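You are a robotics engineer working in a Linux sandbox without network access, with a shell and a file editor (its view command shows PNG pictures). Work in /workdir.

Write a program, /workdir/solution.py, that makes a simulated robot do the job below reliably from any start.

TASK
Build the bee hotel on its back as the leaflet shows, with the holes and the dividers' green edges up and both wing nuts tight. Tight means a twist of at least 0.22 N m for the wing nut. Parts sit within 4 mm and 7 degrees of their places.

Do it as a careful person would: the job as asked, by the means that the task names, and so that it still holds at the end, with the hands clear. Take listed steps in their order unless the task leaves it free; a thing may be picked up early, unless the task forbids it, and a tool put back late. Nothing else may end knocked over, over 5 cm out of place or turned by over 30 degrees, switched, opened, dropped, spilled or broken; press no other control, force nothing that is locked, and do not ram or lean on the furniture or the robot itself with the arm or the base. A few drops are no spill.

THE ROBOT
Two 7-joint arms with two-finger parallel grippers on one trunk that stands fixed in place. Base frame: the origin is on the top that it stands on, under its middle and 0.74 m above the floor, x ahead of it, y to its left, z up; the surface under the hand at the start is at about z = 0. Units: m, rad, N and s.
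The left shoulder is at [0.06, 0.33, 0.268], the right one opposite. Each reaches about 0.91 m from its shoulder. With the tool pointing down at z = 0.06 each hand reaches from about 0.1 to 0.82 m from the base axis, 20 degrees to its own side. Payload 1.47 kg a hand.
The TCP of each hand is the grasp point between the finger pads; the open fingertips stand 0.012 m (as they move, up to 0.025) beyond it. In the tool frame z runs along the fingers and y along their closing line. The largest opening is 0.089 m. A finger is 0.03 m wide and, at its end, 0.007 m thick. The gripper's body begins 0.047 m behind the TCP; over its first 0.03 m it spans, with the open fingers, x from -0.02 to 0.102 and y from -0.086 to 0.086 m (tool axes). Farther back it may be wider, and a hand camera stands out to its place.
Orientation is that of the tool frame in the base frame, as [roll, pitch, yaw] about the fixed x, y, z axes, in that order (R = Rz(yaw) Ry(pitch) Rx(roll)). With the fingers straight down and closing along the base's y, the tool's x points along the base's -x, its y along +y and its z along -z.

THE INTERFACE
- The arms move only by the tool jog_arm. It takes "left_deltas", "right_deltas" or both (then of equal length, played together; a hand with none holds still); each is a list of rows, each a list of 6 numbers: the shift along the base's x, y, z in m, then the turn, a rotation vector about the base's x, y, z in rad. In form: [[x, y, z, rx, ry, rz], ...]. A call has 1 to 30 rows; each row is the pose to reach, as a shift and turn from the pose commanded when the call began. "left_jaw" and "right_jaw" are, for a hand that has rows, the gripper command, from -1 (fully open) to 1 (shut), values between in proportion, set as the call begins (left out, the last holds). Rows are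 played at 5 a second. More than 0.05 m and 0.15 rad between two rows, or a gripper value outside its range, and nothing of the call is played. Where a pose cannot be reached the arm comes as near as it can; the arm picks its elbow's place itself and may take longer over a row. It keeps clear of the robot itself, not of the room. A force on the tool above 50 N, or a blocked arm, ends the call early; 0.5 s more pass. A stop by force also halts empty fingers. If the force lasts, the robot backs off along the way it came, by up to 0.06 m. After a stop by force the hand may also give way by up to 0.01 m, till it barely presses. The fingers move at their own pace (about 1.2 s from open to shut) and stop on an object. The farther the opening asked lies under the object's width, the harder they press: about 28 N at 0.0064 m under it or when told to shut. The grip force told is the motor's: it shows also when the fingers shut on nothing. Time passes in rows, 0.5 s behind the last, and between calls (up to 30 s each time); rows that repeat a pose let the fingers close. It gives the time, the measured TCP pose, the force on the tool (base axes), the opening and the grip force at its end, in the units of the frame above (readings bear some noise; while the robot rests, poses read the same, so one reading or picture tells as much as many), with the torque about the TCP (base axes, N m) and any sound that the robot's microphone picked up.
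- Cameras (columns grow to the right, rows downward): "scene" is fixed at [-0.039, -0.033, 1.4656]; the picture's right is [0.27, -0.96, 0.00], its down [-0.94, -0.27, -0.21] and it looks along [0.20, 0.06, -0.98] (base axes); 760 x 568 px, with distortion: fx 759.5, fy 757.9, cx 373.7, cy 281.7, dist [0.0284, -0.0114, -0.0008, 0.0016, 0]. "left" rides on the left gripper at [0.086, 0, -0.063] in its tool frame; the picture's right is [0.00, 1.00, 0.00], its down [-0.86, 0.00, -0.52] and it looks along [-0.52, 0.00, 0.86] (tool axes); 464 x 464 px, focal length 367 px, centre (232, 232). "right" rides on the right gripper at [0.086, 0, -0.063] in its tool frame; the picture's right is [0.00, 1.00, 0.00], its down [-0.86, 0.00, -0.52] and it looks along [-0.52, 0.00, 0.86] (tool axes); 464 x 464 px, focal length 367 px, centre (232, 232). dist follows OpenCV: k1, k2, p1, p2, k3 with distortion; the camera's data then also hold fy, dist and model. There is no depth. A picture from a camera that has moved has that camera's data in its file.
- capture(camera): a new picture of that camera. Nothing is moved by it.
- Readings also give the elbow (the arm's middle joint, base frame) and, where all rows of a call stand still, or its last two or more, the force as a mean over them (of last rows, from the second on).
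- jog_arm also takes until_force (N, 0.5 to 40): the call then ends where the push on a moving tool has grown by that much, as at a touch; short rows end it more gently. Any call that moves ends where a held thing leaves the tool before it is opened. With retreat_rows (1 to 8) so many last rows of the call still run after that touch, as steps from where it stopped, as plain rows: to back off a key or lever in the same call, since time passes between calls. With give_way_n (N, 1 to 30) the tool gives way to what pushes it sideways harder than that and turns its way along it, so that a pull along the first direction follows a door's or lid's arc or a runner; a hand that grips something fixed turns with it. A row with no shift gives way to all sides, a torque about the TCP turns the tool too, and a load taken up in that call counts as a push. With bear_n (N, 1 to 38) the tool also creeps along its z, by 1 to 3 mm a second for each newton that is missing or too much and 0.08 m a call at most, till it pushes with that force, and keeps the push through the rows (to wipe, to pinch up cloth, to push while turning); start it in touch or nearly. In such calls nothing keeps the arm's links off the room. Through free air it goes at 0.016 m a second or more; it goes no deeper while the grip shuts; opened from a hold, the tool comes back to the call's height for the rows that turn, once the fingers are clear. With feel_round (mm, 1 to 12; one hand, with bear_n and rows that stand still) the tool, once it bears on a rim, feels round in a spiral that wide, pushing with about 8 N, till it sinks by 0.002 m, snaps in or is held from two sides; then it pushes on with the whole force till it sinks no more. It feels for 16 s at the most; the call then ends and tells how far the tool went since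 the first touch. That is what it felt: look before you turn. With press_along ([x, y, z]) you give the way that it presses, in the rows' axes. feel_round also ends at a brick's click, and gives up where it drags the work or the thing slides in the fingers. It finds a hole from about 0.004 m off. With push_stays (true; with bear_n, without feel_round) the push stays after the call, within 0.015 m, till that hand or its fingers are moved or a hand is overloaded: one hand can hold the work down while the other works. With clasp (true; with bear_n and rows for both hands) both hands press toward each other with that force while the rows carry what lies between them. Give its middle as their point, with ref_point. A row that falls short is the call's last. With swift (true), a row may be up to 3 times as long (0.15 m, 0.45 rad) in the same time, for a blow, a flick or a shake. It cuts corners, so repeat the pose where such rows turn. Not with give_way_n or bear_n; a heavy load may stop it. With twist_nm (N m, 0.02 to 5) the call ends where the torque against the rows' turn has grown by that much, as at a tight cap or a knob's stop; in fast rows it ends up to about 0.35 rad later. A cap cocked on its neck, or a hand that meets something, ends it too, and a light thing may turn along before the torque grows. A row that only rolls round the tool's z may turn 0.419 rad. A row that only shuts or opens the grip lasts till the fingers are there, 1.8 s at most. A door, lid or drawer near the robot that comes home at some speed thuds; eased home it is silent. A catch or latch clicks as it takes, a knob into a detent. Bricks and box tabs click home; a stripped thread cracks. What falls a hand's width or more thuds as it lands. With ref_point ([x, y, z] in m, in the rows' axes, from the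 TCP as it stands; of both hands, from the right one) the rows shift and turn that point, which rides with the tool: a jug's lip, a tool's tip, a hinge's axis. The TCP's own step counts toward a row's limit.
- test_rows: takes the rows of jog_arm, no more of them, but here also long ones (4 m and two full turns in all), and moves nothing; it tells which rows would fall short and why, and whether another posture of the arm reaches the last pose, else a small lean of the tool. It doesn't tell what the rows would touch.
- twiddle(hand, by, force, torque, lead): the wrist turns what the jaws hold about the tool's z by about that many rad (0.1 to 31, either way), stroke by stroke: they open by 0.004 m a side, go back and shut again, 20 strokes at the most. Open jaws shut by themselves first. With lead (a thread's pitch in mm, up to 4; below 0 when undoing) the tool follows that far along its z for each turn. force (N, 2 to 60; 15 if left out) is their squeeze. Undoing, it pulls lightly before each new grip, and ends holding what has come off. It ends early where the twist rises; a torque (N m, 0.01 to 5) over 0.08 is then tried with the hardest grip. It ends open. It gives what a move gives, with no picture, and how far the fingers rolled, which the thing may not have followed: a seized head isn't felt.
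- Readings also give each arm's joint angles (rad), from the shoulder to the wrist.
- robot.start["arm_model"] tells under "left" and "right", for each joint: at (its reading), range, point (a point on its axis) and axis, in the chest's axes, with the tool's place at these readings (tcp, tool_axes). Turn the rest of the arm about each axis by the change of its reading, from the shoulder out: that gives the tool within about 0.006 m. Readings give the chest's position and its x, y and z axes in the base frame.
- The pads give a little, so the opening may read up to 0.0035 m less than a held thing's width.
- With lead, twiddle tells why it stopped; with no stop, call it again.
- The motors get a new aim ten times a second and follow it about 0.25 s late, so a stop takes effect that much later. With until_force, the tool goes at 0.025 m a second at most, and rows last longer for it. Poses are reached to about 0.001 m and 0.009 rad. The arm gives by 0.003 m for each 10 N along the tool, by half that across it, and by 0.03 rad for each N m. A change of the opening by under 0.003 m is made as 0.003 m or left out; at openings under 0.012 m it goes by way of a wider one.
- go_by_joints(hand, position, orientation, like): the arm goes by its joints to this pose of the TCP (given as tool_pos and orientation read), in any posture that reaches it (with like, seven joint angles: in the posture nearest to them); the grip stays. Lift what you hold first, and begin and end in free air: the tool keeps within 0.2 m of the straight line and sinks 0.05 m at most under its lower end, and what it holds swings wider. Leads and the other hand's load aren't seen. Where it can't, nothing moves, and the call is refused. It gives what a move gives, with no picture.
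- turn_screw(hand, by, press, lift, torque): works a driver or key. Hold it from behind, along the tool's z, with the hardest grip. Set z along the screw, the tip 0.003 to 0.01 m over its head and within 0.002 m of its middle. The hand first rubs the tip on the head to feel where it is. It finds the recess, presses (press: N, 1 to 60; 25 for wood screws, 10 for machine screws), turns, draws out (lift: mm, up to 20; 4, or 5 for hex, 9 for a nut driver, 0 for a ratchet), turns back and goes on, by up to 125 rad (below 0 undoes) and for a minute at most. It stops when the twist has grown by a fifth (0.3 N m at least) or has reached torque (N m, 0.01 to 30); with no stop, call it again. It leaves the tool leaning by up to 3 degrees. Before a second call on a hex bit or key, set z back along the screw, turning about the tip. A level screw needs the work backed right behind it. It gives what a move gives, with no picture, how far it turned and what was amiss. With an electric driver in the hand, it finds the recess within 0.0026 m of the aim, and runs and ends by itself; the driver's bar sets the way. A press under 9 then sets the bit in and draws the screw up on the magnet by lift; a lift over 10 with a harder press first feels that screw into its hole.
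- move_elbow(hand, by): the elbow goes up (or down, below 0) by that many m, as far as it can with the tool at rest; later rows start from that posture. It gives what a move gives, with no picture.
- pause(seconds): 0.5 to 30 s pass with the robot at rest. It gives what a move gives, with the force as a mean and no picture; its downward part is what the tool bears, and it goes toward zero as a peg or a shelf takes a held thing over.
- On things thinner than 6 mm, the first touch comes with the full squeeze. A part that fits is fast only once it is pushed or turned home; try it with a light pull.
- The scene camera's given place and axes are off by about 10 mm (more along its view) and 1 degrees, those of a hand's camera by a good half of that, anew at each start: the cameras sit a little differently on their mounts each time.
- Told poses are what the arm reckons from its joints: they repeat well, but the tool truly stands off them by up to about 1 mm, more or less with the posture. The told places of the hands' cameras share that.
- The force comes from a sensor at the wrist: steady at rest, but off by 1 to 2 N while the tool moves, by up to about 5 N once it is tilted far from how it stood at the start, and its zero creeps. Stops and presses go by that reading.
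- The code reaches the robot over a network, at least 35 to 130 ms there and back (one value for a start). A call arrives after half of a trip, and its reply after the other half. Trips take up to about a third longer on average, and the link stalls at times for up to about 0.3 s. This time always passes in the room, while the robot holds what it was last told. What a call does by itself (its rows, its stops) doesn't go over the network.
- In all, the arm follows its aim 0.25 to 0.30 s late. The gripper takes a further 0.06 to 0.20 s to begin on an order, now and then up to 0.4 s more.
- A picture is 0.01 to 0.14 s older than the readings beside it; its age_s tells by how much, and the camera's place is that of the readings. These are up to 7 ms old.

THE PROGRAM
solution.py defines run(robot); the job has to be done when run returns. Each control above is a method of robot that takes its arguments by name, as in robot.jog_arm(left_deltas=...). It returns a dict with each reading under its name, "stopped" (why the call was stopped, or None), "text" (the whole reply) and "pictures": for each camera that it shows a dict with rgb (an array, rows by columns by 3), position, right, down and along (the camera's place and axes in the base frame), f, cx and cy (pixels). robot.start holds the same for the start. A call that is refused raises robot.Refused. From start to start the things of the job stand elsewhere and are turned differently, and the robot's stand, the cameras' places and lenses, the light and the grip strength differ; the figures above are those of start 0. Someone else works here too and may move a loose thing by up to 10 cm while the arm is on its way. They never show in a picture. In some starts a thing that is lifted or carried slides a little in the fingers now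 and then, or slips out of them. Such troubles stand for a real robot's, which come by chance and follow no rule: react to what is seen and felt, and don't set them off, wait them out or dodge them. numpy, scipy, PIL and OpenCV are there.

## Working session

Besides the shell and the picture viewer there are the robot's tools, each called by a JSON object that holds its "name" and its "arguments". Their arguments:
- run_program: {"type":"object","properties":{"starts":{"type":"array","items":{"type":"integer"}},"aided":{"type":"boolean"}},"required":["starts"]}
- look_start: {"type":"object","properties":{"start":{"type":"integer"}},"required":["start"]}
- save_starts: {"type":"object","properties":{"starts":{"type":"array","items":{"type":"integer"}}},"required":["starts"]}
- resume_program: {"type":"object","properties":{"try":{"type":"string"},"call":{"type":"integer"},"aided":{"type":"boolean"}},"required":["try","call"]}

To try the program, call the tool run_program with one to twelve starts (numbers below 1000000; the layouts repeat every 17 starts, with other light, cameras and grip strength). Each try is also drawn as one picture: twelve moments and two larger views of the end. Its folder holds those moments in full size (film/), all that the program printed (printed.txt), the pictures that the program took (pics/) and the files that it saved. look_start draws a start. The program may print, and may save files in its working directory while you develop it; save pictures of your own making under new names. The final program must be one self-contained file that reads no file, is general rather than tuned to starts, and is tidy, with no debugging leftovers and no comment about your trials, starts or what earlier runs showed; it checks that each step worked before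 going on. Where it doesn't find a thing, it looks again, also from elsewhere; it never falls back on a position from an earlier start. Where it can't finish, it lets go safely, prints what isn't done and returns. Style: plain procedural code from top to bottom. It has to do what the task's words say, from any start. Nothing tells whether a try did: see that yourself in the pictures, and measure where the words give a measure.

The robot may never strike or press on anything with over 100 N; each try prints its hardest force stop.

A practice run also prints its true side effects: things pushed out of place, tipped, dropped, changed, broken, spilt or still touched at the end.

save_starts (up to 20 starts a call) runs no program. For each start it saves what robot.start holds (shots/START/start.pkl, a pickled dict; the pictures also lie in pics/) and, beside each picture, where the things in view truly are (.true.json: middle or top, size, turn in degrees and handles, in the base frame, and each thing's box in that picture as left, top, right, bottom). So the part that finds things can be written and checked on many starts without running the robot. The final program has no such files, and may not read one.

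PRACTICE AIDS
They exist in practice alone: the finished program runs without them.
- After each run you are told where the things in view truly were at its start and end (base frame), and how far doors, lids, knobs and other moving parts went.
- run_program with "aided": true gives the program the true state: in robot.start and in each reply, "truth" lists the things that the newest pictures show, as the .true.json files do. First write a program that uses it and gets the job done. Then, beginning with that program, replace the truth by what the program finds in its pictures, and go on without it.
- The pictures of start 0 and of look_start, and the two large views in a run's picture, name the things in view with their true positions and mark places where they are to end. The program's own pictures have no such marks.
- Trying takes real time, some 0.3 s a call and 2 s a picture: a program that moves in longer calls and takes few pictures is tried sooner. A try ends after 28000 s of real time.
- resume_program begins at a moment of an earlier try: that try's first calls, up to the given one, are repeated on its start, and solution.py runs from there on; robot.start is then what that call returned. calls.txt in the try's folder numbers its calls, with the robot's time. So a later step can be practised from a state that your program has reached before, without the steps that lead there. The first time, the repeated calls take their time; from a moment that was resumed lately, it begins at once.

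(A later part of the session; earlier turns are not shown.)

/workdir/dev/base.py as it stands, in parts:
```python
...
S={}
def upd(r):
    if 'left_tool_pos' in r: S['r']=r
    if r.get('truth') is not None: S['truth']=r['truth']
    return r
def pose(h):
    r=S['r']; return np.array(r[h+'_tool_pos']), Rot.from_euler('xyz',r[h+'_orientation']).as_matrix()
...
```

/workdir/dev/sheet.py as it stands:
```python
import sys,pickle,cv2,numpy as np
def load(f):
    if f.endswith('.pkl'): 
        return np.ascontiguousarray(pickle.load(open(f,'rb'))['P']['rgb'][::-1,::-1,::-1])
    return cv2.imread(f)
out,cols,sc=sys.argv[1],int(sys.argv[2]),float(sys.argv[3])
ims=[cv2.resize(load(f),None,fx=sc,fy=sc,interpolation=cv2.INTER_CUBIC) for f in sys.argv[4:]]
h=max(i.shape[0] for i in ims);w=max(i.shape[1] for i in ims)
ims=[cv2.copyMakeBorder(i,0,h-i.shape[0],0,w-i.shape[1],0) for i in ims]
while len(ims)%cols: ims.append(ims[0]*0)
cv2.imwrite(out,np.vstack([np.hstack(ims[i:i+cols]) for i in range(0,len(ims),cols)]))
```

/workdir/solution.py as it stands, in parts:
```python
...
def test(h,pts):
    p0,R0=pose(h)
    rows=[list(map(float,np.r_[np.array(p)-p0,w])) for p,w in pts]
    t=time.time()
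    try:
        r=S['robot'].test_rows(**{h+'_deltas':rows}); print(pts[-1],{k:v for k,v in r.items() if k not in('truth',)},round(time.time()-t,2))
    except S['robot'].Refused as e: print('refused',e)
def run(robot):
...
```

```bash
cd /workdir; cut -c1-700 runs/004*/printed.txt
```

```text
3.5 left to [0.3 0.5 0.3] err [-0.2 -0.3 -0.9] 0.002 F [-0.2, 0.0, 0.0] w 0.0888 None
[1.262, -1.609, -0.688, 2.255, -0.944, 2.244, -3.06]
5.2 right to [ 0.3  -0.4   0.25] err [-0.1  0.2 -0.5] 0.002 F [-0.3, -0.3, 0.5] w 0.0888 None
[-0.733, -0.873, 0.34, 2.63, 0.264, 1.36, 1.977]
([0.14, -0.427, 0.065], [0, 0, -5]) {'stopped': None, 'text': 'right hand would fall short: row 1, 2, 3, 4 (row 1: joint 2, 7 at its end (1 is at the shoulder); short by 0.001 m and 0.122 rad; no clear posture reaches the last pose from here; it does with the tool turned by [-0.087, 0.244, 0.0] rad about the base axes)', 'right hand would fall short': 'row 1, 2, 3, 4 (row 1: joint 2, 7 at its end (1 is at the shoulder); short by 0.001 m and 0.122 rad; no clear posture reaches the last pose from here; it does with the tool turned by [-0.087, 0.244, 0.0] rad about the base axes)', 'pictures': {}} 1.75
([0.14, -0.427, 0.065], [0, 0, -4]) {'stopped': None, 'text': 'right hand would fall short: row 2, 3, 4 (row 2: joint 2, 7 at its end (1 is at the shoulder); short by 0.003 m and 1.606 rad; another posture of the arm reaches the last pose)', 'right hand would fall short': 'row 2, 3, 4 (row 2: joint 2, 7 at its end (1 is at the shoulder); short by 0.003 m and 1.606 rad; another posture of the arm reaches the last pose)', 'pictures': {}} 0.74
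([0.14, -0.427, 0.065], [0, 0, -3]) {'stopped': None, 'text': 'right hand would fall short: row 2, 3, 4 (row 2: joint 2, 7 at its end (1 is at the shoulder); short by 0.002 m and 0.611 rad; no clear posture reaches the last pose from here)', 'right hand would fall short': 'row 2, 3, 4 (row 2: joint 2, 7 at its end (1 is at the shoulder); short by 0.002 m and 0.611 rad; no clear posture reaches the last pose from here)', 'pictures': {}} 0.6
([0.14, -0.427, 0.065], [0, 0, -2]) {'stopped': None, 'text': "right hand would fall short: row 3, 4 (row 3: the arm would meet the robot's body; short by 0.096 m and 0.0 rad; no clear posture reaches the last pose from here; it does with the tool turned by [-0.087, 0.524, 0.0] rad about the base axes)", 'right hand would fall short': "row 3, 4 (row 3: the arm would meet the robot's body; short by 0.096 m and 0.0 rad; no clear posture reaches the last pose from here; it does with the tool turned by [-0.087, 0.524, 0.0] rad about the base axes)", 'pictures': {}} 0.64
([0.14, -0.427, 0.065], [0, 0, -1]) {'stopped': None, 'text': "right hand would fall short: row 3, 4 (row 3: the arm would meet the robot's body; short by 0.057 m and 0.0 rad; no clear posture reaches the last pose from here; it does with the tool turned by [0.244, 0.105, 0.0] rad about the base axes)", 'right hand would fall short': "row 3, 4 (row 3: the arm would meet the robot's body; short by 0.057 m and 0.0 rad; no clear posture reaches the last pose from here; it does with the tool turned by [0.244, 0.105, 0.0] rad about the base axes)", 'pictures': {}} 0.56
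([0.14, -0.427, 0.065], [0, 0, 0]) {'stopped': None, 'text': "right hand would fall short: row 3, 4 (row 3: the arm would meet the robot's body; short by 0.043 m and 0.0 rad; no clear posture reaches the last pose from here)", 'right hand would fall short': "row 3, 4 (row 3: the arm would meet the robot's body; short by 0.043 m and 0.0 rad; no clear posture reaches the last pose from here)", 'pictures': {}} 0.42
([0.14, -0.427, 0.065], [0, 0, 1]) {'stopped': None, 'text': 'right hand would fall short: row 4 (row 4: joint 2, 4 at its end (1 is at the shoulder); short by 0.05 m and 0.0 rad; another posture of the arm reaches the last pose)', 'right hand would fall short': 'row 4 (row 4: joint 2, 4 at its end (1 is at the shoulder); short by 0.05 m and 0.0 rad; another posture of the arm reaches the last pose)', 'pictures': {}} 0.54
([0.14, -0.427, 0.065], [0, 0, 2]) {'stopped': None, 'text': "right hand would fall short: row 4 (row 4: the arm would meet the robot's body; short by 0.08 m and 0.0 rad; no clear posture reaches the last pose from here; it does with the tool turned by [0.227, -0.14, 0.0] rad about the base axes)", 'right hand would fall short': "row 4 (row 4: the arm would meet the robot's body; short by 0.08 m and 0.0 rad; no clear posture reaches the last pose from here; it does with the tool turned by [0.227, -0.14, 0.0] rad about the base axes)", 'pictures': {}} 0.81
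([0.14, -0.427, 0.065], [0, 0, 3]) {'stopped': None, 'text': "right hand would fall short: row 3, 4 (row 3: the arm would meet the robot's body; short by 0.035 m and 0.0 rad; no clear posture reaches the last pose from here)", 'right hand would fall short': "row 3, 4 (row 3: the arm would meet the robot's body; short by 0.035 m and 0.0 rad; no clear posture reaches the last pose from here)", 'pictures': {}} 1.06
([0.098, -0.052, 0.065], [0, 0, -3]) {'stopped': None, 'text': 'right hand would fall short: row 1, 2, 3 (row 1: joint 2, 7 at its end (1 is at the shoulder); short by 0.002 m and 0.611 rad; another posture of the arm reaches the last pose)', 'right hand would fall short': 'row 1, 2, 3 (row 1: joint 2, 7 at its end (1 is at the shoulder); short by 0.002 m and 0.611 rad; another posture of the arm reaches the last pose)', 'pictures': {}} 0.8
([0.098, -0.052, 0.065], [0, 0, -1.5]) {'stopped': None, 'text': "right hand would fall short: row 2, 3 (row 2: the arm would meet the robot's body; short by 0.311 m and 0.0 rad; another posture of the arm reaches the last pose)", 'right hand would fall short': "row 2, 3 (row 2: the arm would meet the robot's body; short by 0.311 m and 0.0 rad; another posture of the arm reaches the last pose)", 'pictures': {}} 0.61
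([0.098, -0.052, 0.065], [0, 0, 0]) {'stopped': None, 'text': 'every row is in reach', 'every row is in reach': '', 'pictures': {}} 0.47
([0.098, -0.052, 0.065], [0, 0, 1.5]) {'stopped': None, 'text': 'every row is in reach', 'every row is in reach': '', 'pictures': {}} 0.25
([0.098, -0.052, 0.065], [0, 0, 3]) {'stopped': None, 'text': 'every row is in reach', 'every row is in reach': '', 'pictures': {}} 0.26
([0.076, 0.191, 0.025], [0, 0, -3]) {'stopped': None, 'text': "left hand would fall short: row 1, 2, 3 (row 1: the arm would meet the robot's body; short by 0.163 m and 2.374 rad; no clear posture reaches the last pose from here; it does with the tool turned by [0.244, -0.087, 0.0] rad about the base axes)", 'left hand would fall short': "row 1, 2, 3 (row 1: the arm would meet the robot's body; short by 0.163 m and 2.374 rad; no clear posture reaches the last pose from here; it does with the tool turned by [0.244, -0.087, 0.0] rad about the base axes)", 'pictures': {}} 0.48
([0.076, 0.191, 0.025], [0, 0, -1.5]) {'stopped': None, 'text': 'left hand would fall short: row 1, 2, 3 (row 1: joint 2, 7 at its end (1 is at the shoulder); short by 0.067 m and 0.489 rad; no clear posture reaches the last pose from here; it does with the tool turned by [0.105, 0.244, 0.0] rad about the base axes)', 'left hand would fall short': 'row 1, 2, 3 (row 1: joint 2, 7 at its end (1 is at the shoulder); short by 0.067 m and 0.489 rad; no clear posture reaches the last pose from here; it does with the tool turned by [0.105, 0.244, 0.0] rad about the base axes)', 'pictures': {}} 0.52
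([0.076, 0.191, 0.025], [0, 0, 0]) {'stopped': None, 'text': "left hand would fall short: row 2, 3 (row 2: the arm would meet the robot's body; short by 0.152 m and 0.0 rad; another posture of the arm reaches the last pose)", 'left hand would fall short': "row 2, 3 (row 2: the arm would meet the robot's body; short by 0.152 m and 0.0 rad; another posture of the arm reaches the last pose)", 'pictures': {}} 0.42
([0.076, 0.191, 0.025], [0, 0, 1.5]) {'stopped': None, 'text': "left hand would fall short: row 2, 3 (row 2: the arm would meet the robot's body; short by 0.136 m and 0.0 rad; another posture of the arm reaches the last pose)", 'left hand would fall short': "row 2, 3 (row 2: the arm would meet the robot's body; short by 0.136 m and 0.0 rad; another posture of the arm reaches the last pose)", 'pictures': {}} 0.47
([0.076, 0.191, 0.025], [0, 0, 3]) {'stopped': None, 'text': 'left hand would fall short: row 3 (row 3: joint 2, 4 at its end (1 is at the shoulder); short by 0.075 m and 0.0 rad; another posture of the arm reaches the last pose)', 'left hand would fall short': 'row 3 (row 3: joint 2, 4 at its end (1 is at the shoulder); short by 0.075 m and 0.0 rad; another posture of the arm reaches the last pose)', 'pictures': {}} 0.54
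8.3 right to [ 0.35 -0.1   0.2 ] err [ 0.1  0.  -0.1] 0.006 F [-0.4, -0.1, 0.6] w 0.0888 None
[-0.621, -0.764, 1.103, 2.379, 0.702, 1.264, 2.628] [-0.0639, -0.184, 0.4962] [0.524, -6.283]
9.9 right to [ 0.35 -0.1   0.2 ] err [-0.1 -0.3  0.6] 0.006 F [0.2, -0.1, 0.0] w 0.0888 None
[-0.777, -1.023, 1.138, 2.36, 0.897, 1.445, 3.061] [-0.0769, -0.1289, 0.44] [0.0, -6.283]
10.9 right to [ 0.35 -0.1   0.2 ] err [-0.3 -0.6  0.5] 0.509 F [-0.1, -0.2, 0.2] w 0.0888 None
[-0.881, -1.216, 1.131, 2.34, 1.018, 1.611, 3.058] [-0.0729, -0.0941, 0.3913] [0.0, -6.283]
11.7 right to [ 0.35 -0.1   0.2 ] err [-0.3 -0.5  0.6] 1.109 F [-0.2, -0.2, 0.1] w 0.0888 None
[-0.881, -1.216, 1.131, 2.34, 1.018, 1.611, 3.058] [-0.0729, -0.0941, 0.3913] [0.0, -6.283]
12.5 right to [ 0.35 -0.1   0.2 ] err [-0.3 -0.6  0.6] 1.709 F [-0.1, -0.2, 0.3] w 0.0888 None
[-0.881, -1.216, 1.131, 2.34, 1.018, 1.611, 3.058] [-0.0729, -0.0941, 0.3913] [0.0, -6.283]
13.3 right to [ 0.35 -0.1   0.2 ] err [-0.3 -0.6  0.6] 2.309 F [-0.3, -0.4, 0.3] w 0.0888 None
[-0.881, -1.216, 1.131, 2.34, 1.018, 1.611, 3.058] [-0.0729, -0.0941, 0.3913] [0.0, -6.283]
14.1 right to [ 0.35 -0.1   0.2 ] err [-0.3 -0.6  0.6] 2.909 F [-0.1, -0.3, 0.2] w 0.0888 None
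[-0.881, -1.216, 1.131, 2.34, 1.018, 1.611, 3.058] [-0.0729, -0.0941, 0.3913] [0.0, -6.283]
19.1 right to [ 0.35 -0.1   0.2 ] err [0.1 0.8 0.3] 0.004 F [-0.2, -0.3, 0.4] w 0.0888 None
[-0.534, -0.663, 1.054, 2.391, 0.614, 1.196, 0.616] [-0.0541, -0.2089, 0.5151] [2.618, -4.014]
20.8 right to [ 0.35 -0.1   0.2 ] err [ 0.3 -0.5 -0.1] 0.006 F [-0.2, 0.1, 0.4] w 0.0888 None
[-0.637, -0.785, 1.108, 2.379, 0.721, 1.274, 1.131] [-0.0652, -0.1788, 0.4921] [2.094, -4.712]
22.4 right to [ 0.35 -0.1   0.2 ] err [ 0.  -0.1 -0.4] 0.008 F [-0.1, -0.1, 0.4] w 0.0888 None
[-0.717, -0.92, 1.136, 2.368, 0.822, 1.363, 1.642] [-0.0742, -0.1501, 0.4632] [1.571, -5.236]
24.2 right to [ 0.35 -0.1   0.2 ] err [-0.2 -0.2  0.5] 0.0 F [0.0, -0.2, 0.2] w 0.0221 None

25.8 right to [ 0.35 -0.1   0.2 ] err [ 0.   0.1 -0.5] 0.0 F [0.0, -0.1, 0.2] w 0.0439 None

27.5 right to [ 0.35 -0.1   0.2 ] err [-0.1 -0.3  0.4] 0.0 F [0.1, -0.1, 0.4] w 0.0672 None

29.1 right to [ 0.35 -0.1   0.2 ] err [-0.4  0.8 -0.8] 0.0 F [-0.2, -0.1, 0.4] w 0.0085 None

30.5 right to [ 0.35 -0.1   0.2 ] err [0.7 0.  0.3] 0.0 F [-0.1, 0.0, 0.3] w 0.0 None
lbow: [-0.0732, -0.1501, 0.4641]
right joints allow a turn about the tool's z of: [1.396, -5.236]
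chest position: [0.0, -0.0001, 0.2679]
chest axes: [[1.0, 0.0, 0.0], [0.0, 1.0, 0.0], [0.0, 0.0, 1.0]]
time: 33.1
left_tool_pos: [0.2998, 0.4997, 0.2997]
left_orientation: [-3.142, -0.002, 2.641]
left_contact_force: [-0.2, 0.0, 0.1]
left_moment: [-0.01, -0.04, 0.01]
left_width: 0.0888
left_grasp_force: 0.1
left_joint angles: [1.262, -1.607, -0.688, 2.253, -0.942, 2.244, -3.061]
left_elbow: [0.002, 0.6201, 0.298]
right_tool_pos: [0.3498, -0.2997, 0.3]
right_orientation: [-3.141, 0.003, 0.001]
right_contact_force: [0.0, 0.1, 0.7]
right_moment: [0.0, 0.0, 0.0]
right_width: 0.0
right_grasp_force: 22.4
right_joint angles: [0.084, -0.648, 0.016, 2.402, 0.01, 1.391, 0.093]
right_elbow: [-0.0739, -0.3409, 0.533]
chest position: [0.0, -0.0001, 0.2679]
chest axes: [[1.0, 0.0, 0.0], [0.0, 1.0, 0.0], [0.0, 0.0, 1.0]]
```

```bash
cd /workdir; cat dev/base.py > solution.py; cat >> solution.py <<'E'
def run(robot):
    S['robot']=robot; upd(robot.start)
    f=open('log.txt','w')
    upd(robot.go_by_joints(hand='right',position=[0.35,-0.3,0.2],orientation=[3.1416,0,0.0],like=[0.1,-0.3,0,2.1,0,1.3,0]))
    c=np.array([0.35,-0.3,0.2]); Rc=Rot.from_euler('xyz',[3.1416,0,0]).as_matrix()
    def step(d,n=1,hold=0,**kw):
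        nonlocal c,Rc
        d=np.array(d,float)
        r=upd(robot.jog_arm(right_deltas=[list(d*min(1,(i+1)/n)) for i in range(n+hold)],**kw)); c=c+d[:3]; Rc=Rot.from_rotvec(d[3:]).as_matrix()@Rc
        p,R=pose('right')
        print(round(r['time'],1),d,n,hold,'m-c',np.round((p-c)*1000,1),np.round(Rot.from_matrix(R@Rc.T).as_rotvec()*1000),r['right_joint angles'][2],r['stopped'],r['right_contact_force'],file=f)
    for i in range(3): step([0]*6)
    r=upd(robot.pause(seconds=1)); print(np.round((pose('right')[0]-c)*1000,1),file=f)
    for i in range(6): step([0.0002,0,0,0,0,0])
    for i in range(4): step([-0.0002,0,0,0,0,0],1,2)
    for i in range(3): step([0,0.0005,0,0,0,0],1,2)
    step([0,0.1,0,0,0,0],3); step([0]*6); step([0]*6)
    step([0,0,-0.05,0,0,0],3,2); step([0]*6)
    step([0,0,0,0,0,1.],8,2); step([0]*6)
    step([0,-0.1,0,0,0,-1.],8,2); step([0]*6)
    step([0,0,-0.1,0,0,0],4,0,right_jaw=1)
    step([0,0,-0.04,0,0,0],20,0,until_force=3); print(pose('right')[0],S['r']['text'][-300:],file=f)
    step([0]*6); print(pose('right')[0],file=f)
    step([0,0,0.02,0,0,0],2,1); print(pose('right')[0],file=f)
    for j in [0.8,0.5,0,-0.5,-1]:
        step([0]*6,right_jaw=j); p=pose('right')[0]
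        S['r']=robot.jog_arm(right_deltas=[[0,0,-0.001*(i+1),0,0,0] for i in range(30)],until_force=2)
        print('touch',S['r']['right_width'],pose('right')[0],S['r']['right_contact_force'],S['r']['stopped'],file=f)
        upd(robot.jog_arm(right_deltas=[[0,0,0.012,0,0,0]]))
    f.close()
E
```

```text
(no output)
```

{"name": "run_program", "arguments": {"starts": [13]}}

```text
start 13: the program ran to its end; ended at 72 s after 46 calls; force stops 1, the hardest at 50 N; side effects: none; picture: runs/005_start13/film.png
truly, at the start (base frame, m): hotel case middle [0.351, 0.059, 0.053], turned -89.0 degrees; long divider middle [0.318, 0.3, 0.039], turned -90.0 degrees; short divider middle [0.242, 0.3, 0.039], turned -90.0 degrees; short divider middle [0.28, 0.3, 0.039], turned -90.0 degrees; drilled block middle [0.407, -0.156, 0.033], turned -99.0 degrees; drilled block middle [0.49, -0.137, 0.033], turned 160.0 degrees; drilled log middle [0.346, -0.31, 0.033], turned 121.0 degrees; drilled log middle [0.12, -0.162, 0.033], turned -58.0 degrees; cane bundle middle [0.264, -0.38, 0.033], turned -38.0 degrees; cane bundle middle [0.326, -0.133, 0.033], turned 174.0 degrees; mesh guard middle [0.571, 0.414, 0.01], turned 33.0 degrees; wing nut middle [0.43, -0.264, 0.008], turned 44.0 degrees; wing nut middle [0.16, -0.023, 0.008], turned 41.0 degrees; leaflet middle [0.654, 0.0, 0.133], turned -85.0 degrees
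truly, at the end (base frame, m): hotel case middle [0.351, 0.059, 0.053], turned -89.0 degrees; long divider middle [0.318, 0.3, 0.039], turned -90.0 degrees; short divider middle [0.242, 0.3, 0.039], turned -90.0 degrees; short divider middle [0.28, 0.3, 0.039], turned -90.0 degrees; drilled block middle [0.407, -0.156, 0.033], turned -99.0 degrees; drilled block middle [0.49, -0.137, 0.033], turned 160.0 degrees; drilled log middle [0.345, -0.303, 0.033], turned 121.0 degrees; drilled log middle [0.12, -0.162, 0.033], turned -58.0 degrees; cane bundle middle [0.264, -0.38, 0.033], turned -38.0 degrees; cane bundle middle [0.326, -0.133, 0.033], turned 174.0 degrees; mesh guard middle [0.571, 0.414, 0.01], turned 33.0 degrees; wing nut middle [0.43, -0.264, 0.008], turned 44.0 degrees; wing nut middle [0.16, -0.023, 0.008], turned 41.0 degrees; leaflet middle [0.654, 0.0, 0.133], turned -85.0 degrees
```

```bash
cd /workdir; cut -c1-200 runs/005*/log.txt | sed 's/  */ /g'
```

```text
4.1 [0. 0. 0. 0. 0. 0.] 1 0 m-c [-0.4 0. 0.2] [-4. -0. 2.] 0.464 None [0.4, 0.3, 0.2]
4.9 [0. 0. 0. 0. 0. 0.] 1 0 m-c [-0.4 0. 0.1] [-4. -0. 2.] 0.464 None [0.3, 0.3, 0.3]
5.7 [0. 0. 0. 0. 0. 0.] 1 0 m-c [-0.4 0. 0.2] [-4. -0. 2.] 0.464 None [0.2, 0.2, 0.1]
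[-0.4 0. 0.2]
8.1 [0.0002 0. 0. 0. 0. 0. ] 1 0 m-c [-0.6 0. 0.1] [-4. -0. 2.] 0.464 None [0.5, 0.3, 0.1]
8.9 [0.0002 0. 0. 0. 0. 0. ] 1 0 m-c [ 0.2 -0.4 -0.2] [-4. -2. 2.] 0.464 None [0.3, 0.2, 0.2]
9.7 [0.0002 0. 0. 0. 0. 0. ] 1 0 m-c [-0.1 -0.3 -0.2] [-4. -2. 2.] 0.464 None [0.3, 0.3, 0.0]
10.5 [0.0002 0. 0. 0. 0. 0. ] 1 0 m-c [-0.3 -0.3 -0.2] [-4. -2. 2.] 0.464 None [0.3, 0.2, -0.1]
11.3 [0.0002 0. 0. 0. 0. 0. ] 1 0 m-c [-0.5 -0.3 -0.2] [-4. -2. 2.] 0.464 None [0.3, 0.2, -0.1]
12.1 [0.0002 0. 0. 0. 0. 0. ] 1 0 m-c [-0.7 -0.3 -0.2] [-4. -2. 2.] 0.464 None [0.3, 0.1, 0.1]
13.3 [-0.0002 0. 0. 0. 0. 0. ] 1 2 m-c [-0.5 -0.3 -0.2] [-4. -2. 2.] 0.464 None [0.3, 0.1, 0.2]
14.5 [-0.0002 0. 0. 0. 0. 0. ] 1 2 m-c [-0.3 -0.3 -0.2] [-4. -2. 2.] 0.464 None [0.3, 0.3, 0.0]
15.7 [-0.0002 0. 0. 0. 0. 0. ] 1 2 m-c [-0.1 -0.3 -0.2] [-4. -2. 2.] 0.464 None [0.3, 0.1, 0.1]
16.9 [-0.0002 0. 0. 0. 0. 0. ] 1 2 m-c [ 0.1 -0.3 -0.2] [-4. -2. 2.] 0.464 None [0.3, 0.2, 0.0]
18.1 [0. 0.0005 0. 0. 0. 0. ] 1 2 m-c [ 0.4 0.1 -0.3] [-4. -2. 2.] 0.466 None [0.2, 0.2, 0.0]
19.3 [0. 0.0005 0. 0. 0. 0. ] 1 2 m-c [ 0.4 -0.5 -0.3] [-4. -2. 2.] 0.466 None [0.0, 0.0, 0.1]
20.6 [0. 0.0005 0. 0. 0. 0. ] 1 2 m-c [-0.2 0.1 -0.3] [-4. -2. 2.] 0.468 None [0.1, 0.2, 0.0]
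21.8 [0. 0.1 0. 0. 0. 0. ] 3 0 m-c [0. 0.7 0. ] [-8. -0. 2.] 0.66 None [0.3, 0.0, 0.1]
22.6 [0. 0. 0. 0. 0. 0.] 1 0 m-c [0.1 0.1 0.1] [-4. -2. 2.] 0.656 None [0.1, -0.2, -0.1]
23.4 [0. 0. 0. 0. 0. 0.] 1 0 m-c [0.1 0.1 0.1] [-4. -2. 2.] 0.656 None [0.1, -0.4, 0.0]
25.0 [ 0. 0. -0.05 0. 0. 0. ] 3 2 m-c [ 0. 0.1 -0.1] [-4. -0. 2.] 0.742 None [0.3, 0.1, -0.1]
25.8 [0. 0. 0. 0. 0. 0.] 1 0 m-c [0.1 0.1 0.1] [-4. -2. 2.] 0.742 None [0.3, -0.1, -0.2]
28.4 [0. 0. 0. 0. 0. 1.] 8 2 m-c [ 0.2 -0.1 0.2] [-1. -1. 0.] 0.555 None [0.3, -0.1, -0.1]
29.2 [0. 0. 0. 0. 0. 0.] 1 0 m-c [ 0.2 -0.1 0.2] [-1. -1. -2.] 0.555 None [0.2, 0.0, -0.1]
31.8 [ 0. -0.1 0. 0. 0. -1. ] 8 2 m-c [ 0.2 -0.1 -0.2] [ 2. 2. -0.] 0.538 None [0.2, -0.1, 0.1]
32.6 [0. 0. 0. 0. 0. 0.] 1 0 m-c [ 0.3 0. -0.1] [ 2. 1. -0.] 0.538 None [0.0, -0.2, 0.0]
34.0 [ 0. 0. -0.1 0. 0. 0. ] 4 0 m-c [ 1.6 0. 40. ] [-2. 2. 3.] 0.611 stopped in row 4 (right hand): the force on the tool passed its limit at 50 N (the readings are from after the stop); 
34.7 [ 0. 0. -0.04 0. 0. 0. ] 20 0 m-c [ 0.3 0.1 79.1] [-2. 9. 4.] 0.611 stopped in row 1 (right hand): the force on the tool changed by as much as was asked; the commanded pose now li
[ 0.3507 -0.2984 0.0891] position: [-0.0001, -0.0001, 0.2681]
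chest axes: [[1.0, 0.0, 0.0], [0.0, 1.0, 0.0], [0.0, 0.0, 1.0]]
stops so far: 1, the hardest at 50 N
stopped in row 1 (right hand): the force on the tool changed by as much as was asked; the commanded pose now lies on the row's line, as far along as the tool got
35.5 [0. 0. 0. 0. 0. 0.] 1 0 m-c [ 0.7 -0.2 79.6] [-2. 7. 4.] 0.609 None [0.4, -0.1, 0.0]
[ 0.3511 -0.2987 0.0896]
36.7 [0. 0. 0.02 0. 0. 0. ] 2 1 m-c [ 0. -0.2 79.7] [-2. 7. 2.] 0.578 None [0.4, -0.1, -0.1]
[ 0.3504 -0.2987 0.1097]
38.1 [0. 0. 0. 0. 0. 0.] 1 0 m-c [ 0. -0.2 79.7] [-2. 7. 2.] 0.578 None [0.3, 0.1, 0.0]
touch 0.0092 [ 0.3514 -0.2986 0.09 ] [0.3, 0.2, 0.4] stopped in row 22 (right hand): the force on the tool changed by as much as was asked; the commanded pose now lies on the row's line, as far alon
45.2 [0. 0. 0. 0. 0. 0.] 1 0 m-c [ 0.3 -0.4 71.8] [-2. 7. 2.] 0.583 None [0.3, -0.2, -0.1]
touch 0.0225 [ 0.3514 -0.2987 0.0901] [-0.1, 0.1, 0.6] stopped in row 14 (right hand): the force on the tool changed by as much as was asked; the commanded pose now lies on the row's line, as far alo
50.6 [0. 0. 0. 0. 0. 0.] 1 0 m-c [ 0.7 -0.2 72.5] [-2. 5. 1.] 0.579 None [0.3, -0.1, -0.1]
touch 0.0443 [ 0.3516 -0.2986 0.0887] [0.3, 0.0, 0.2] stopped in row 16 (right hand): the force on the tool changed by as much as was asked; the commanded pose now lies on the row's line, as far alon
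56.3 [0. 0. 0. 0. 0. 0.] 1 0 m-c [ 0.2 0. 71. ] [-2. 5. 1.] 0.576 None [0.3, 0.0, 0.0]
touch 0.0664 [ 0.3508 -0.2987 0.0706] [0.2, -0.1, 0.2] None
64.9 [0. 0. 0. 0. 0. 0.] 1 0 m-c [ 0.6 0. 52.9] [-2. 4. 1.] 0.595 None [0.2, 0.0, -0.1]
touch 0.0888 [ 0.3508 -0.2983 0.0529] [0.4, 0.2, 0.2] None
```

```bash
cd /workdir; mkdir -p src; cat > src/00_head.py <<'E'
"""Build the bee hotel: dividers, blocks, logs, cane bundles, mesh guard and two wing nuts.

Lengths are in metres and angles in radians. A pose is a 4 x 4 matrix in the base frame.
"""
import cv2
import numpy as np
from scipy.optimize import least_squares
from scipy.spatial.transform import Rotation
import pickle, time, traceback  #DEV

PI = np.pi
MM = 0.001
HANDS = ('left', 'right')
SHOULDER = {'left': np.array([0.06, 0.33, 0.268]), 'right': np.array([0.06, -0.33, 0.268])}
SIDE = {'left': 1, 'right': -1}
FULL_OPENING = 0.0888
CAMERA_PLACE = np.array([0.086, 0.0, -0.063])
CAMERA_ALONG = np.array([-0.518, 0.0, 0.855])

state = {}


class Trouble(Exception):
    """A step didn't work out."""


def log(*a):  #DEV
    a = [np.round(x, 4) if isinstance(x, (np.ndarray, float, np.floating)) else x for x in a]  #DEV
    if 'reading' not in state or state.get('offline'):  #DEV
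        return print(*a) if state.get('verbose') else None  #DEV
    with open('log.txt', 'a') as f:  #DEV
        print('%d %.0fs' % (state.get('calls', 0), state['reading']['time']), *a, file=f)  #DEV


# ---------------------------------------------------------------- poses

def wrap(angle, period=2 * PI):
    return (angle + period / 2) % period - period / 2


def norm(v):
    return float(np.linalg.norm(v))


def rigid(position=(0, 0, 0), turn=(0, 0, 0)):
    pose = np.eye(4)
    pose[:3, :3] = Rotation.from_rotvec(turn).as_matrix()
    pose[:3, 3] = position
    return pose


def flat(x, y, yaw, z=0.0):
    return rigid((x, y, z), (0, 0, yaw))


def inverse(pose):
    return np.linalg.inv(pose)


def apply(pose, points):
    return np.asarray(points) @ pose[:3, :3].T + pose[:3, 3]


def yaw_of(pose):
    return float(np.arctan2(pose[1, 0], pose[0, 0]))


def turn_of(pose):
    return Rotation.from_matrix(pose[:3, :3]).as_rotvec()


def shifted(pose, shift):
    return rigid(shift) @ pose


def at_height(pose, z):
    return shifted(pose, (0, 0, z - pose[2, 3]))


def tool_pose(position, heading, tilt=0.0):
    """Fingers down with the camera on the heading's side; a tilt swings the fingers that way."""
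    return rigid(position, (0, 0, heading)) @ rigid(turn=(PI, 0, 0)) @ rigid(turn=(0, tilt, 0))


def lean_and_heading(pose):
    """Split a tool's orientation into a lean from the vertical and a heading."""
    axis = np.cross([0, 0, -1.0], pose[:3, 2])
    lean = axis * np.arctan2(norm(axis), -pose[2, 2]) / max(norm(axis), 1e-9)
    return lean, yaw_of(rigid(turn=-lean) @ pose)


def azimuth(hand, position):
    return float(np.arctan2(position[1] - SHOULDER[hand][1], position[0] - SHOULDER[hand][0]))


def radius(hand, position):
    return norm(np.asarray(position)[:2] - SHOULDER[hand][:2])


E
cat > src/30_motion.py <<'E'
# ---------------------------------------------------------------- moving

def call(name, **arguments):
    state['calls'] = state.get('calls', 0) + 1  #DEV
    reply = getattr(state['robot'], name)(**arguments)
    if 'left_tool_pos' in reply:
        state['reading'] = reply
    if reply.get('truth'):  #DEV
        state['truth'] = reply['truth']  #DEV
    if reply.get('stopped'):  #DEV
        log('   stop:', reply['stopped'][:110])  #DEV
    return reply


def measured(hand):
    pose = rigid(state['reading'][hand + '_tool_pos'])
    pose[:3, :3] = Rotation.from_euler('xyz', state['reading'][hand + '_orientation']).as_matrix()
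    return pose


def opening(hand):
    return state['reading'][hand + '_width']


def force(hand):
    return np.array(state['reading'][hand + '_contact_force'])


def jaw_for(width):
    return float(np.clip(1 - 2 * width / FULL_OPENING, -1, 1))


def rows_for(hand, poses):
    """Absolute poses as rows: shifts and turns from the commanded pose."""
    start = state['aim'][hand]
    rows, before = [], np.zeros(3)
    for pose in poses:
        turn = turn_of(pose @ inverse(start))
        if norm(turn) > 1e-6:
            other = turn * (1 - 2 * PI / norm(turn))
            turn = min((turn, other), key=lambda t: norm(t - before))
        before = turn
        rows.append([float(v) for v in np.r_[pose[:3, 3] - start[:3, 3], turn]])
    return rows


def play(hand, poses, width=None, **options):
    """Run through the poses. Returns why the arm stopped, or None where it got to the end."""
    while poses:
        turns = np.cumsum([norm(turn_of(b @ inverse(a)))
                           for a, b in zip([state['aim'][hand]] + poses[:29], poses[:30])])
        count = max(1, int(np.sum(turns < 2.9)))
        part, poses = poses[:count], poses[count:]
        arguments = dict(options, **{hand + '_deltas': rows_for(hand, part)})
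        if width is not None:
            arguments[hand + '_jaw'] = jaw_for(width)
        stopped = call('jog_arm', **arguments)['stopped']
        miss = inverse(part[-1]) @ measured(hand)
        if not stopped and (norm(miss[:3, 3]) > 0.012 or norm(turn_of(miss)) > 0.06):
            stopped = 'fell short'
            log('   fell short', miss[:3, 3], turn_of(miss), state['reading'][hand + '_joint angles'])  #DEV
        if stopped or 'bear_n' in options or 'give_way_n' in options:
            state['aim'][hand] = measured(hand)
        else:
            state['aim'][hand] = part[-1]
        if stopped:
            return stopped
    return None


def line(start, end, step=0.04, turn_step=0.13):
    shift, turn = end[:3, 3] - start[:3, 3], turn_of(end @ inverse(start))
    count = int(max(1, np.ceil(norm(shift) / step), np.ceil(norm(turn) / turn_step)))
    poses = []
    for share in np.arange(1, count + 1) / count:
        pose = rigid(turn=turn * share) @ start
        pose[:3, 3] = start[:3, 3] + shift * share
        poses.append(pose)
    return poses


def move(hand, end, step=0.03, rest=1, **options):
    return play(hand, line(state['aim'][hand], end, step) + [end] * rest, **options)


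def set_opening(hand, width):
    """Open or shut the fingers where they are, and wait till they have stopped."""
    for _ in range(3):
        before = opening(hand)
        play(hand, [state['aim'][hand]], width=width)
        if abs(opening(hand) - before) < 0.5 * MM or abs(opening(hand) - width) < 1 * MM:
            break
    return opening(hand)


def wrist_roll(hand, pose):
    """How far the last joint stands from its middle at this pose, roughly."""
    lean, heading = lean_and_heading(pose)
    return wrap(heading - azimuth(hand, apply(pose, (0, 0, -0.247))))


def swing(hand, start, end, roll):
    """Poses from start to end that pass outside the arm's column and don't wind the wrist up."""
    (lean0, heading0), (lean1, heading1) = lean_and_heading(start), lean_and_heading(end)
    wrists = [apply(pose, (0, 0, -0.247)) for pose in (start, end)]
    wanted = wrist_roll(hand, end) - roll + azimuth(hand, wrists[1]) - azimuth(hand, wrists[0])
    turn = wanted + wrap(heading1 - heading0 - wanted)
    nearest = min(0.3, radius(hand, start[:3, 3]), radius(hand, end[:3, 3]))
    count = int(max(1, np.ceil(norm(end[:3, 3] - start[:3, 3]) / 0.04),
                    np.ceil(np.hypot(turn, norm(lean1 - lean0)) / 0.13)))
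    poses = [start]
    for share in np.arange(1, count + 1) / count:
        position = start[:3, 3] * (1 - share) + end[:3, 3] * share
        centre = SHOULDER[hand][:2]
        position[:2] = centre + (position[:2] - centre) * max(1, nearest / radius(hand, position))
        pose = rigid(position, lean0 * (1 - share) + lean1 * share) @ tool_pose((0, 0, 0), heading0 + turn * share)
        poses += line(poses[-1], pose, 0.048, 0.145)
    return poses[1:]


def present_roll(hand):
    joint = SIDE[hand] * state['reading'][hand + '_joint angles'][6]
    return joint + wrap(wrist_roll(hand, state['aim'][hand]) - joint)


def in_reach(hand, poses):
    """Ask the robot whether the arm can follow these poses from where it stands."""
    picked = sorted(set(np.linspace(0, len(poses) - 1, min(len(poses), 28)).round().astype(int)))
    rows = rows_for(hand, poses)
    try:
        reply = call('test_rows', **{hand + '_deltas': [rows[i] for i in picked]})
    except state['robot'].Refused as e:
        log('   test refused', str(e)[:150])  #DEV
        return False
    if 'fall short' in reply['text']:  #DEV
        log('   test:', poses[-1][:3, 3], reply['text'][reply['text'].find('('):][:130])  #DEV
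    return 'fall short' not in reply['text']


def by_joints(hand, pose):
    """Go to a pose high in free air, in an easy posture."""
    like = [-SIDE[hand] * azimuth(hand, pose[:3, 3]), -0.2, 0, 1.9, 0, 1.4, SIDE[hand] * wrist_roll(hand, pose)]
    angles = Rotation.from_matrix(pose[:3, :3]).as_euler('xyz')
    try:
        stopped = call('go_by_joints', hand=hand, position=[float(v) for v in pose[:3, 3]],
                       orientation=[float(v) for v in angles], like=[float(v) for v in like])['stopped']
    except state['robot'].Refused as e:
        log('   by_joints refused', str(e)[:150])  #DEV
        return False
    state['aim'][hand] = measured(hand) if stopped else pose
    return not stopped


E
cat > dev/build.py <<'E'
import sys,glob,re
final='--final' in sys.argv
parts=[a for a in sys.argv[1:] if not a.startswith('--')]
src=''.join(open(f).read() for f in sorted(glob.glob('/workdir/src/*.py')))
for p in parts: src+='\n\n'+open(p).read()
if final:
    src=''.join(l for l in src.splitlines(True) if '#DEV' not in l)
    src=src.replace('.Refused as e:','.Refused:')
    src=re.sub(r'\n{4,}','\n\n\n',src).rstrip()+'\n'
out='/workdir/dev/lib.py' if '--lib' in sys.argv else '/workdir/solution.py'
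open(out,'w').write(src); compile(src,out,'exec')
E
cat > dev/collect.py <<'E'
def snap(hand,tag):
    r=call('capture',camera=hand); P=r['pictures'][hand]
    pickle.dump(dict(P=P,truth=r.get('truth'),tool=measured(hand),width=opening(hand),hand=hand,joints=state['reading'][hand+'_joint angles']),open('v%03d_%s.pkl'%(state['calls'],tag),'wb'))
    for t in r.get('truth') or []:
        if not any(k['name']==t['name'] and norm(np.subtract(k['centre'],t['centre']))<0.02 for k in state['T']): state['T'].append(t)
def go(hand,pose):
    path=swing(hand,state['aim'][hand],pose,present_roll(hand))
    if in_reach(hand,path):
        return not play(hand,path+[pose])
    return False
def eye(t,dist,heading,tilt):
    T=tool_pose((0,0,0),heading,tilt); return shifted(T,np.array(t)-apply(T,CAMERA_PLACE+CAMERA_ALONG*dist))
def run(robot):
    state.update(robot=robot,reading=robot.start,T=list(robot.start['truth']))
    state['aim']={h:measured(h) for h in HANDS}
    park={h:tool_pose((0.25,0.70*SIDE[h],0.33),1.1*SIDE[h]) for h in HANDS}
    for h in sorted(HANDS,key=lambda h:-abs(measured(h)[1,3])):
        log(h,by_joints(h,park[h]),state['reading'][h+'_joint angles'])
    for h in HANDS:
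        s=SIDE[h]
        for x,y,hd,t in [(0.36,0.50,0.5,0.15),(0.50,0.36,0.1,0.55),(0.50,0.05,-0.2,0.55),(0.38,0.10,-0.3,0.1)]:
            ok=go(h,tool_pose((x,y*s,0.36),hd*s,t)); log(h,'survey',ok,state['reading'][h+'_joint angles'])
            snap(h,h+'_survey')
        c=[t for t in state['T'] if t['name']=='hotel case'][0]; a=np.radians(c['yaw'])
        C=np.array(c['centre'])+[0.015*np.sin(a),-0.015*np.cos(a),0.02]
        az=azimuth(h,C)
        for d,hd,t in [(0.27,-2.0,0),(0.26,-0.7,0.5),(0.27,0,0),(0.38,0.7,0.1),(0.27,2.0,0)]:
            ok=go(h,eye(C,d,az+hd,t)); log(h,'calib',ok,state['reading'][h+'_joint angles'])
            snap(h,h+'_calib')
        for t in list(state['T']):
            if t['name'] in('hotel case','leaflet','long divider') or (t['name'] in ('short divider','mesh guard'))!=(h=='left'): continue
            C=np.array(t['centre']);C[2]*=2
            hd=azimuth(h,C)+np.random.uniform(-1.5,1.5)
            T=eye(C,{'mesh guard':0.28,'wing nut':0.24}.get(t['name'],0.2),hd,0)
            ok=go(h,T); log(h,t['name'],radius(h,T[:3,3]),ok,state['reading'][h+'_joint angles'])
            if ok: snap(h,h+'_'+t['name'].split()[-1])
        move(h,at_height(state['aim'][h],0.3))
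        log('park',go(h,park[h]) or by_joints(h,park[h]))
E
python3 dev/build.py dev/collect.py
```

```text
(no output)
```

{"name": "run_program", "arguments": {"starts": [0], "aided": true}}

```text
start 0: the program ran to its end; ended at 99 s after 95 calls; force stops 0; side effects: none; picture: runs/006_start0/film.png
truly, at the start (base frame, m): hotel case middle [0.408, 0.051, 0.053], turned -87.0 degrees; long divider middle [0.318, 0.35, 0.039], turned -90.0 degrees; short divider middle [0.242, 0.35, 0.039], turned -90.0 degrees; short divider middle [0.28, 0.35, 0.039], turned -90.0 degrees; drilled block middle [0.203, 0.121, 0.033], turned 138.0 degrees; drilled block middle [0.512, -0.115, 0.033], turned -31.0 degrees; drilled log middle [0.254, -0.283, 0.033], turned -4.0 degrees; drilled log middle [0.364, -0.208, 0.033], turned -82.0 degrees; cane bundle middle [0.272, -0.195, 0.033], turned 85.0 degrees; cane bundle middle [0.147, -0.131, 0.033], turned -136.0 degrees; mesh guard middle [0.45, 0.432, 0.01], turned 97.0 degrees; wing nut middle [0.217, -0.047, 0.008], turned -136.0 degrees; wing nut middle [0.312, -0.359, 0.008], turned 93.0 degrees
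truly, at the end (base frame, m): hotel case middle [0.408, 0.051, 0.053], turned -87.0 degrees; long divider middle [0.318, 0.35, 0.039], turned -90.0 degrees; short divider middle [0.242, 0.35, 0.039], turned -90.0 degrees; short divider middle [0.28, 0.35, 0.039], turned -90.0 degrees; drilled block middle [0.203, 0.121, 0.033], turned 138.0 degrees; drilled block middle [0.512, -0.115, 0.033], turned -31.0 degrees; drilled log middle [0.254, -0.283, 0.033], turned -4.0 degrees; drilled log middle [0.364, -0.208, 0.033], turned -82.0 degrees; cane bundle middle [0.272, -0.195, 0.033], turned 85.0 degrees; cane bundle middle [0.147, -0.131, 0.033], turned -136.0 degrees; mesh guard middle [0.45, 0.432, 0.01], turned 97.0 degrees; wing nut middle [0.217, -0.047, 0.008], turned -136.0 degrees; wing nut middle [0.312, -0.359, 0.008], turned 93.0 degrees
```

```bash
cd /workdir; cut -c1-200 runs/006*/log.txt; cd runs/006*; python3 ../../dev/sheet.py ../../tmp/a.png 4 0.8 v*survey.pkl v*left_calib.pkl
```

```text
1 4s right True [-1.122, -0.213, 0.023, 1.974, 0.005, 1.382, 0.0]
2 7s left True [-1.117, -0.215, 0.016, 1.977, 0.007, 1.379, 0.002]
4 9s left survey True [-0.833, -0.59, 0.225, 2.22, 0.147, 1.356, -0.155]
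7 11s left survey True [-0.599, -0.595, 0.44, 2.356, 0.374, 0.806, -0.244]
10 14s left survey True [-0.557, -0.487, 1.018, 2.091, 0.34, 0.798, 0.145]
13 16s left survey True [-0.372, -0.546, 0.752, 2.026, 0.363, 1.436, -0.007]
16 20s left calib True [0.136, -0.236, 0.63, 2.203, 0.157, 1.134, -2.014]
19 24s left calib True [0.016, -0.447, 0.424, 2.513, 0.784, 0.897, -1.431]
22 26s left calib True [-0.15, 0.089, 0.878, 1.934, -0.075, 1.154, 0.058]
25 28s left calib True [-0.176, 0.016, 0.799, 1.712, -0.072, 1.337, 0.639]
28 31s left calib True [-0.34, -0.295, 0.843, 2.203, 0.241, 1.148, 1.682]
31 36s left short divider 0.1917 True [0.127, -1.093, -0.136, 2.927, -0.124, 1.309, -0.901]
34 39s left short divider 0.2384 True [-0.124, -0.834, 0.038, 2.831, 0.031, 1.147, -0.154]
37 41s left mesh guard 0.4201 True [0.065, -0.127, -0.176, 2.274, -0.03, 0.997, -1.189]
41 47s park True
43 50s right survey True [-0.836, -0.595, 0.227, 2.224, 0.152, 1.353, -0.162]
46 52s right survey True [-0.597, -0.593, 0.436, 2.356, 0.38, 0.808, -0.255]
49 54s right survey True [-0.564, -0.485, 1.023, 2.087, 0.344, 0.799, 0.145]
52 56s right survey True [-0.377, -0.555, 0.754, 2.03, 0.372, 1.435, -0.017]
55 59s right calib True [-1.037, -0.602, 1.511, 1.915, 0.625, 1.321, 1.436]
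58 62s right calib True [-0.365, -0.67, 1.274, 2.328, 0.443, 0.696, 0.517]
61 65s right calib True [-1.452, -0.503, 2.08, 1.607, 0.452, 1.3, -0.295]
64 67s right calib True [-1.487, -0.408, 2.171, 1.372, 0.405, 1.466, -0.846]
67 70s right calib True [-1.302, -0.068, 2.234, 1.955, 0.058, 1.141, -1.944]
70 74s right drilled block 0.4907 True [-1.134, -0.176, 2.365, 2.047, 0.143, 0.974, -0.056]
73 77s right drilled block 0.517 True [-1.754, -0.403, 2.07, 1.922, 0.41, 1.061, 0.065]
76 80s right drilled log 0.2065 True [-2.332, 1.162, 2.559, 2.901, -0.541, 1.365, 1.646]
79 83s right drilled log 0.3444 True [-1.529, 0.813, 2.061, 2.505, -0.749, 1.216, 0.323]
82 85s right cane bundle 0.2681 True [-1.602, 1.016, 2.3, 2.73, -0.716, 1.309, 0.335]
85 88s right cane bundle 0.2244 True [-1.079, 1.168, 2.419, 2.841, -0.667, 1.401, -0.471]
88 90s right wing nut 0.3324 True [-0.777, 0.834, 2.056, 2.567, -0.787, 1.187, -0.641]
91 94s right wing nut 0.289 True [-2.072, 1.059, 2.133, 2.684, -0.862, 1.335, 0.361]
95 99s park True
```

View /workdir/tmp/a.png

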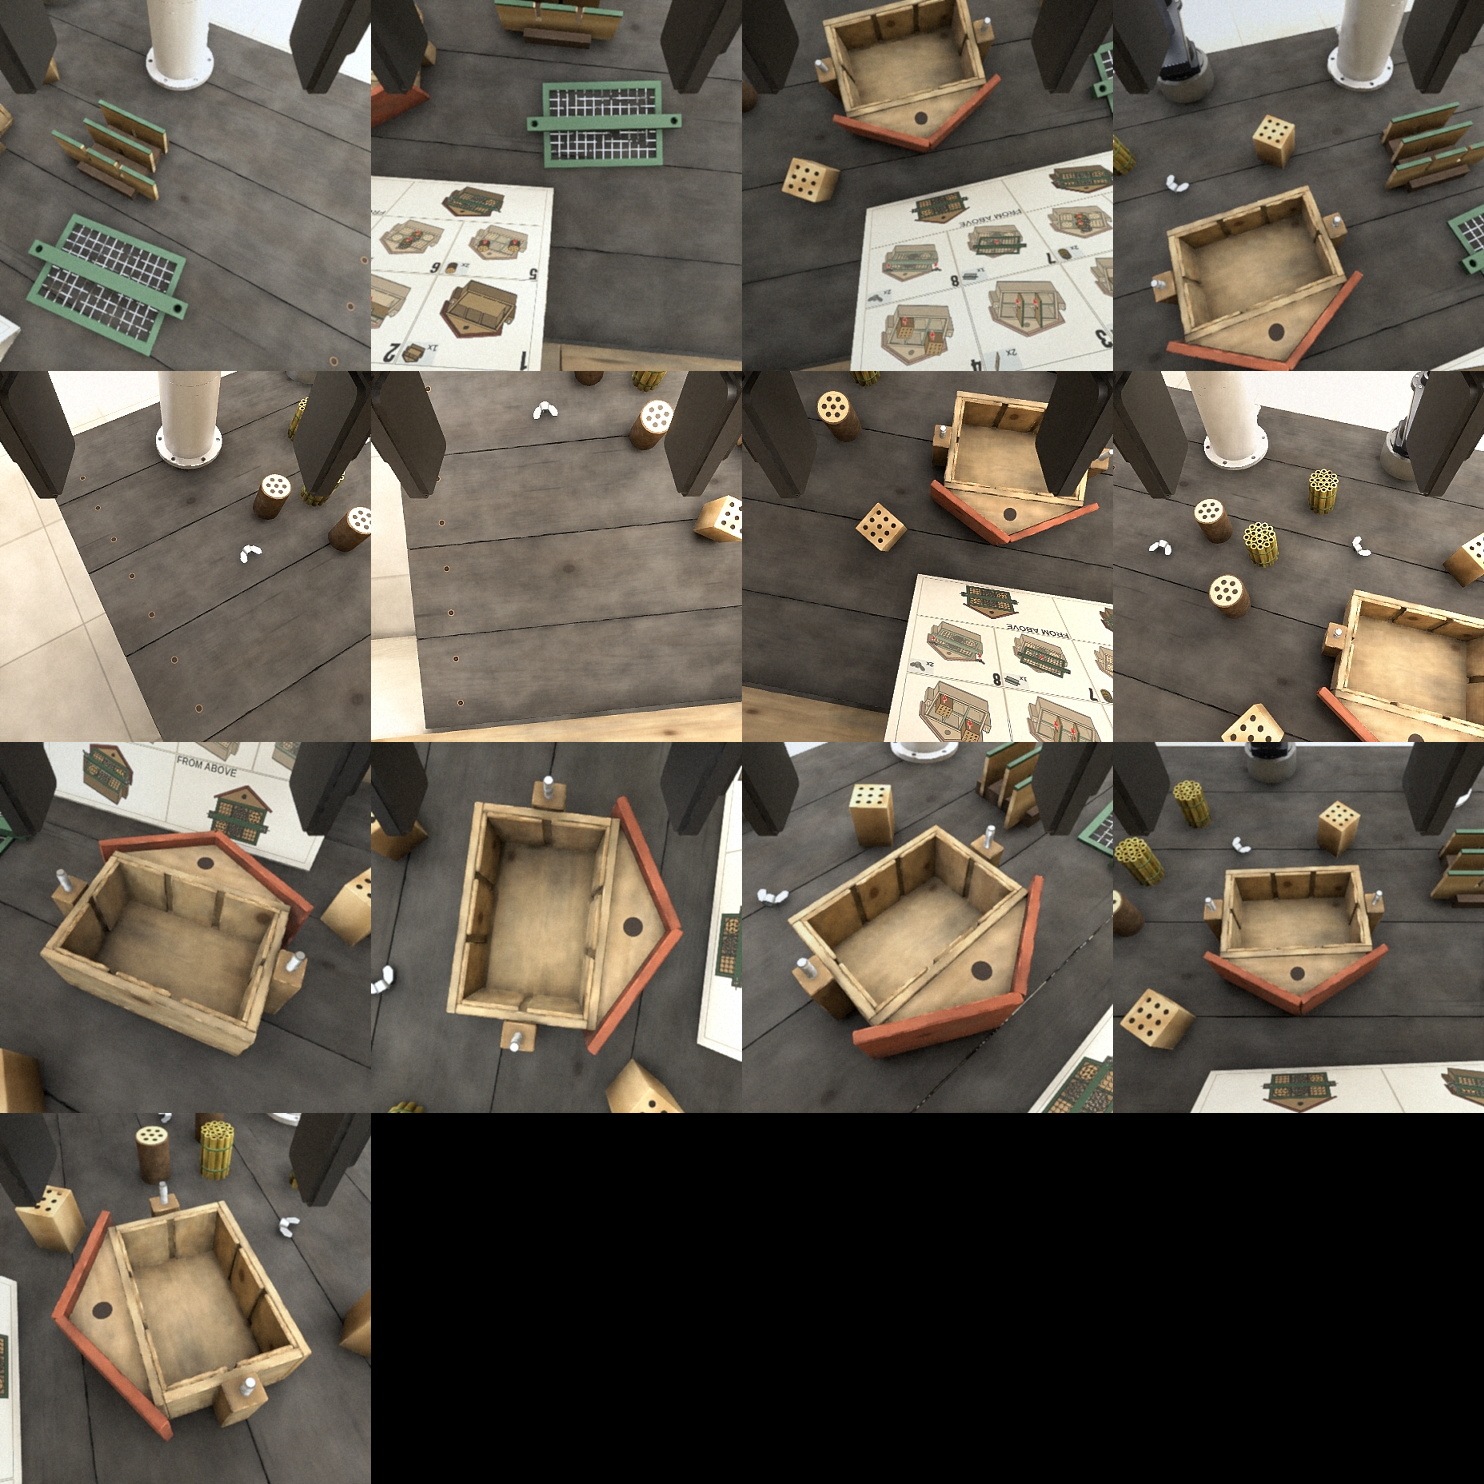

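```bash
cd /workdir; sed -i 's/\[(0.36,0.50,0.5,0.15),(0.50,0.36,0.1,0.55),(0.50,0.05,-0.2,0.55),(0.38,0.10,-0.3,0.1)\]/[(0.36,0.42,0.2,0.15),(0.46,0.36,0.0,0.45),(0.45,0.08,-0.2,0.45),(0.34,0.12,-0.3,0.1)]/; s/(x,y\*s,0.36)/(x,y*s,0.38)/' dev/collect.py; python3 dev/build.py dev/collect.py
```

```text
(no output)
```

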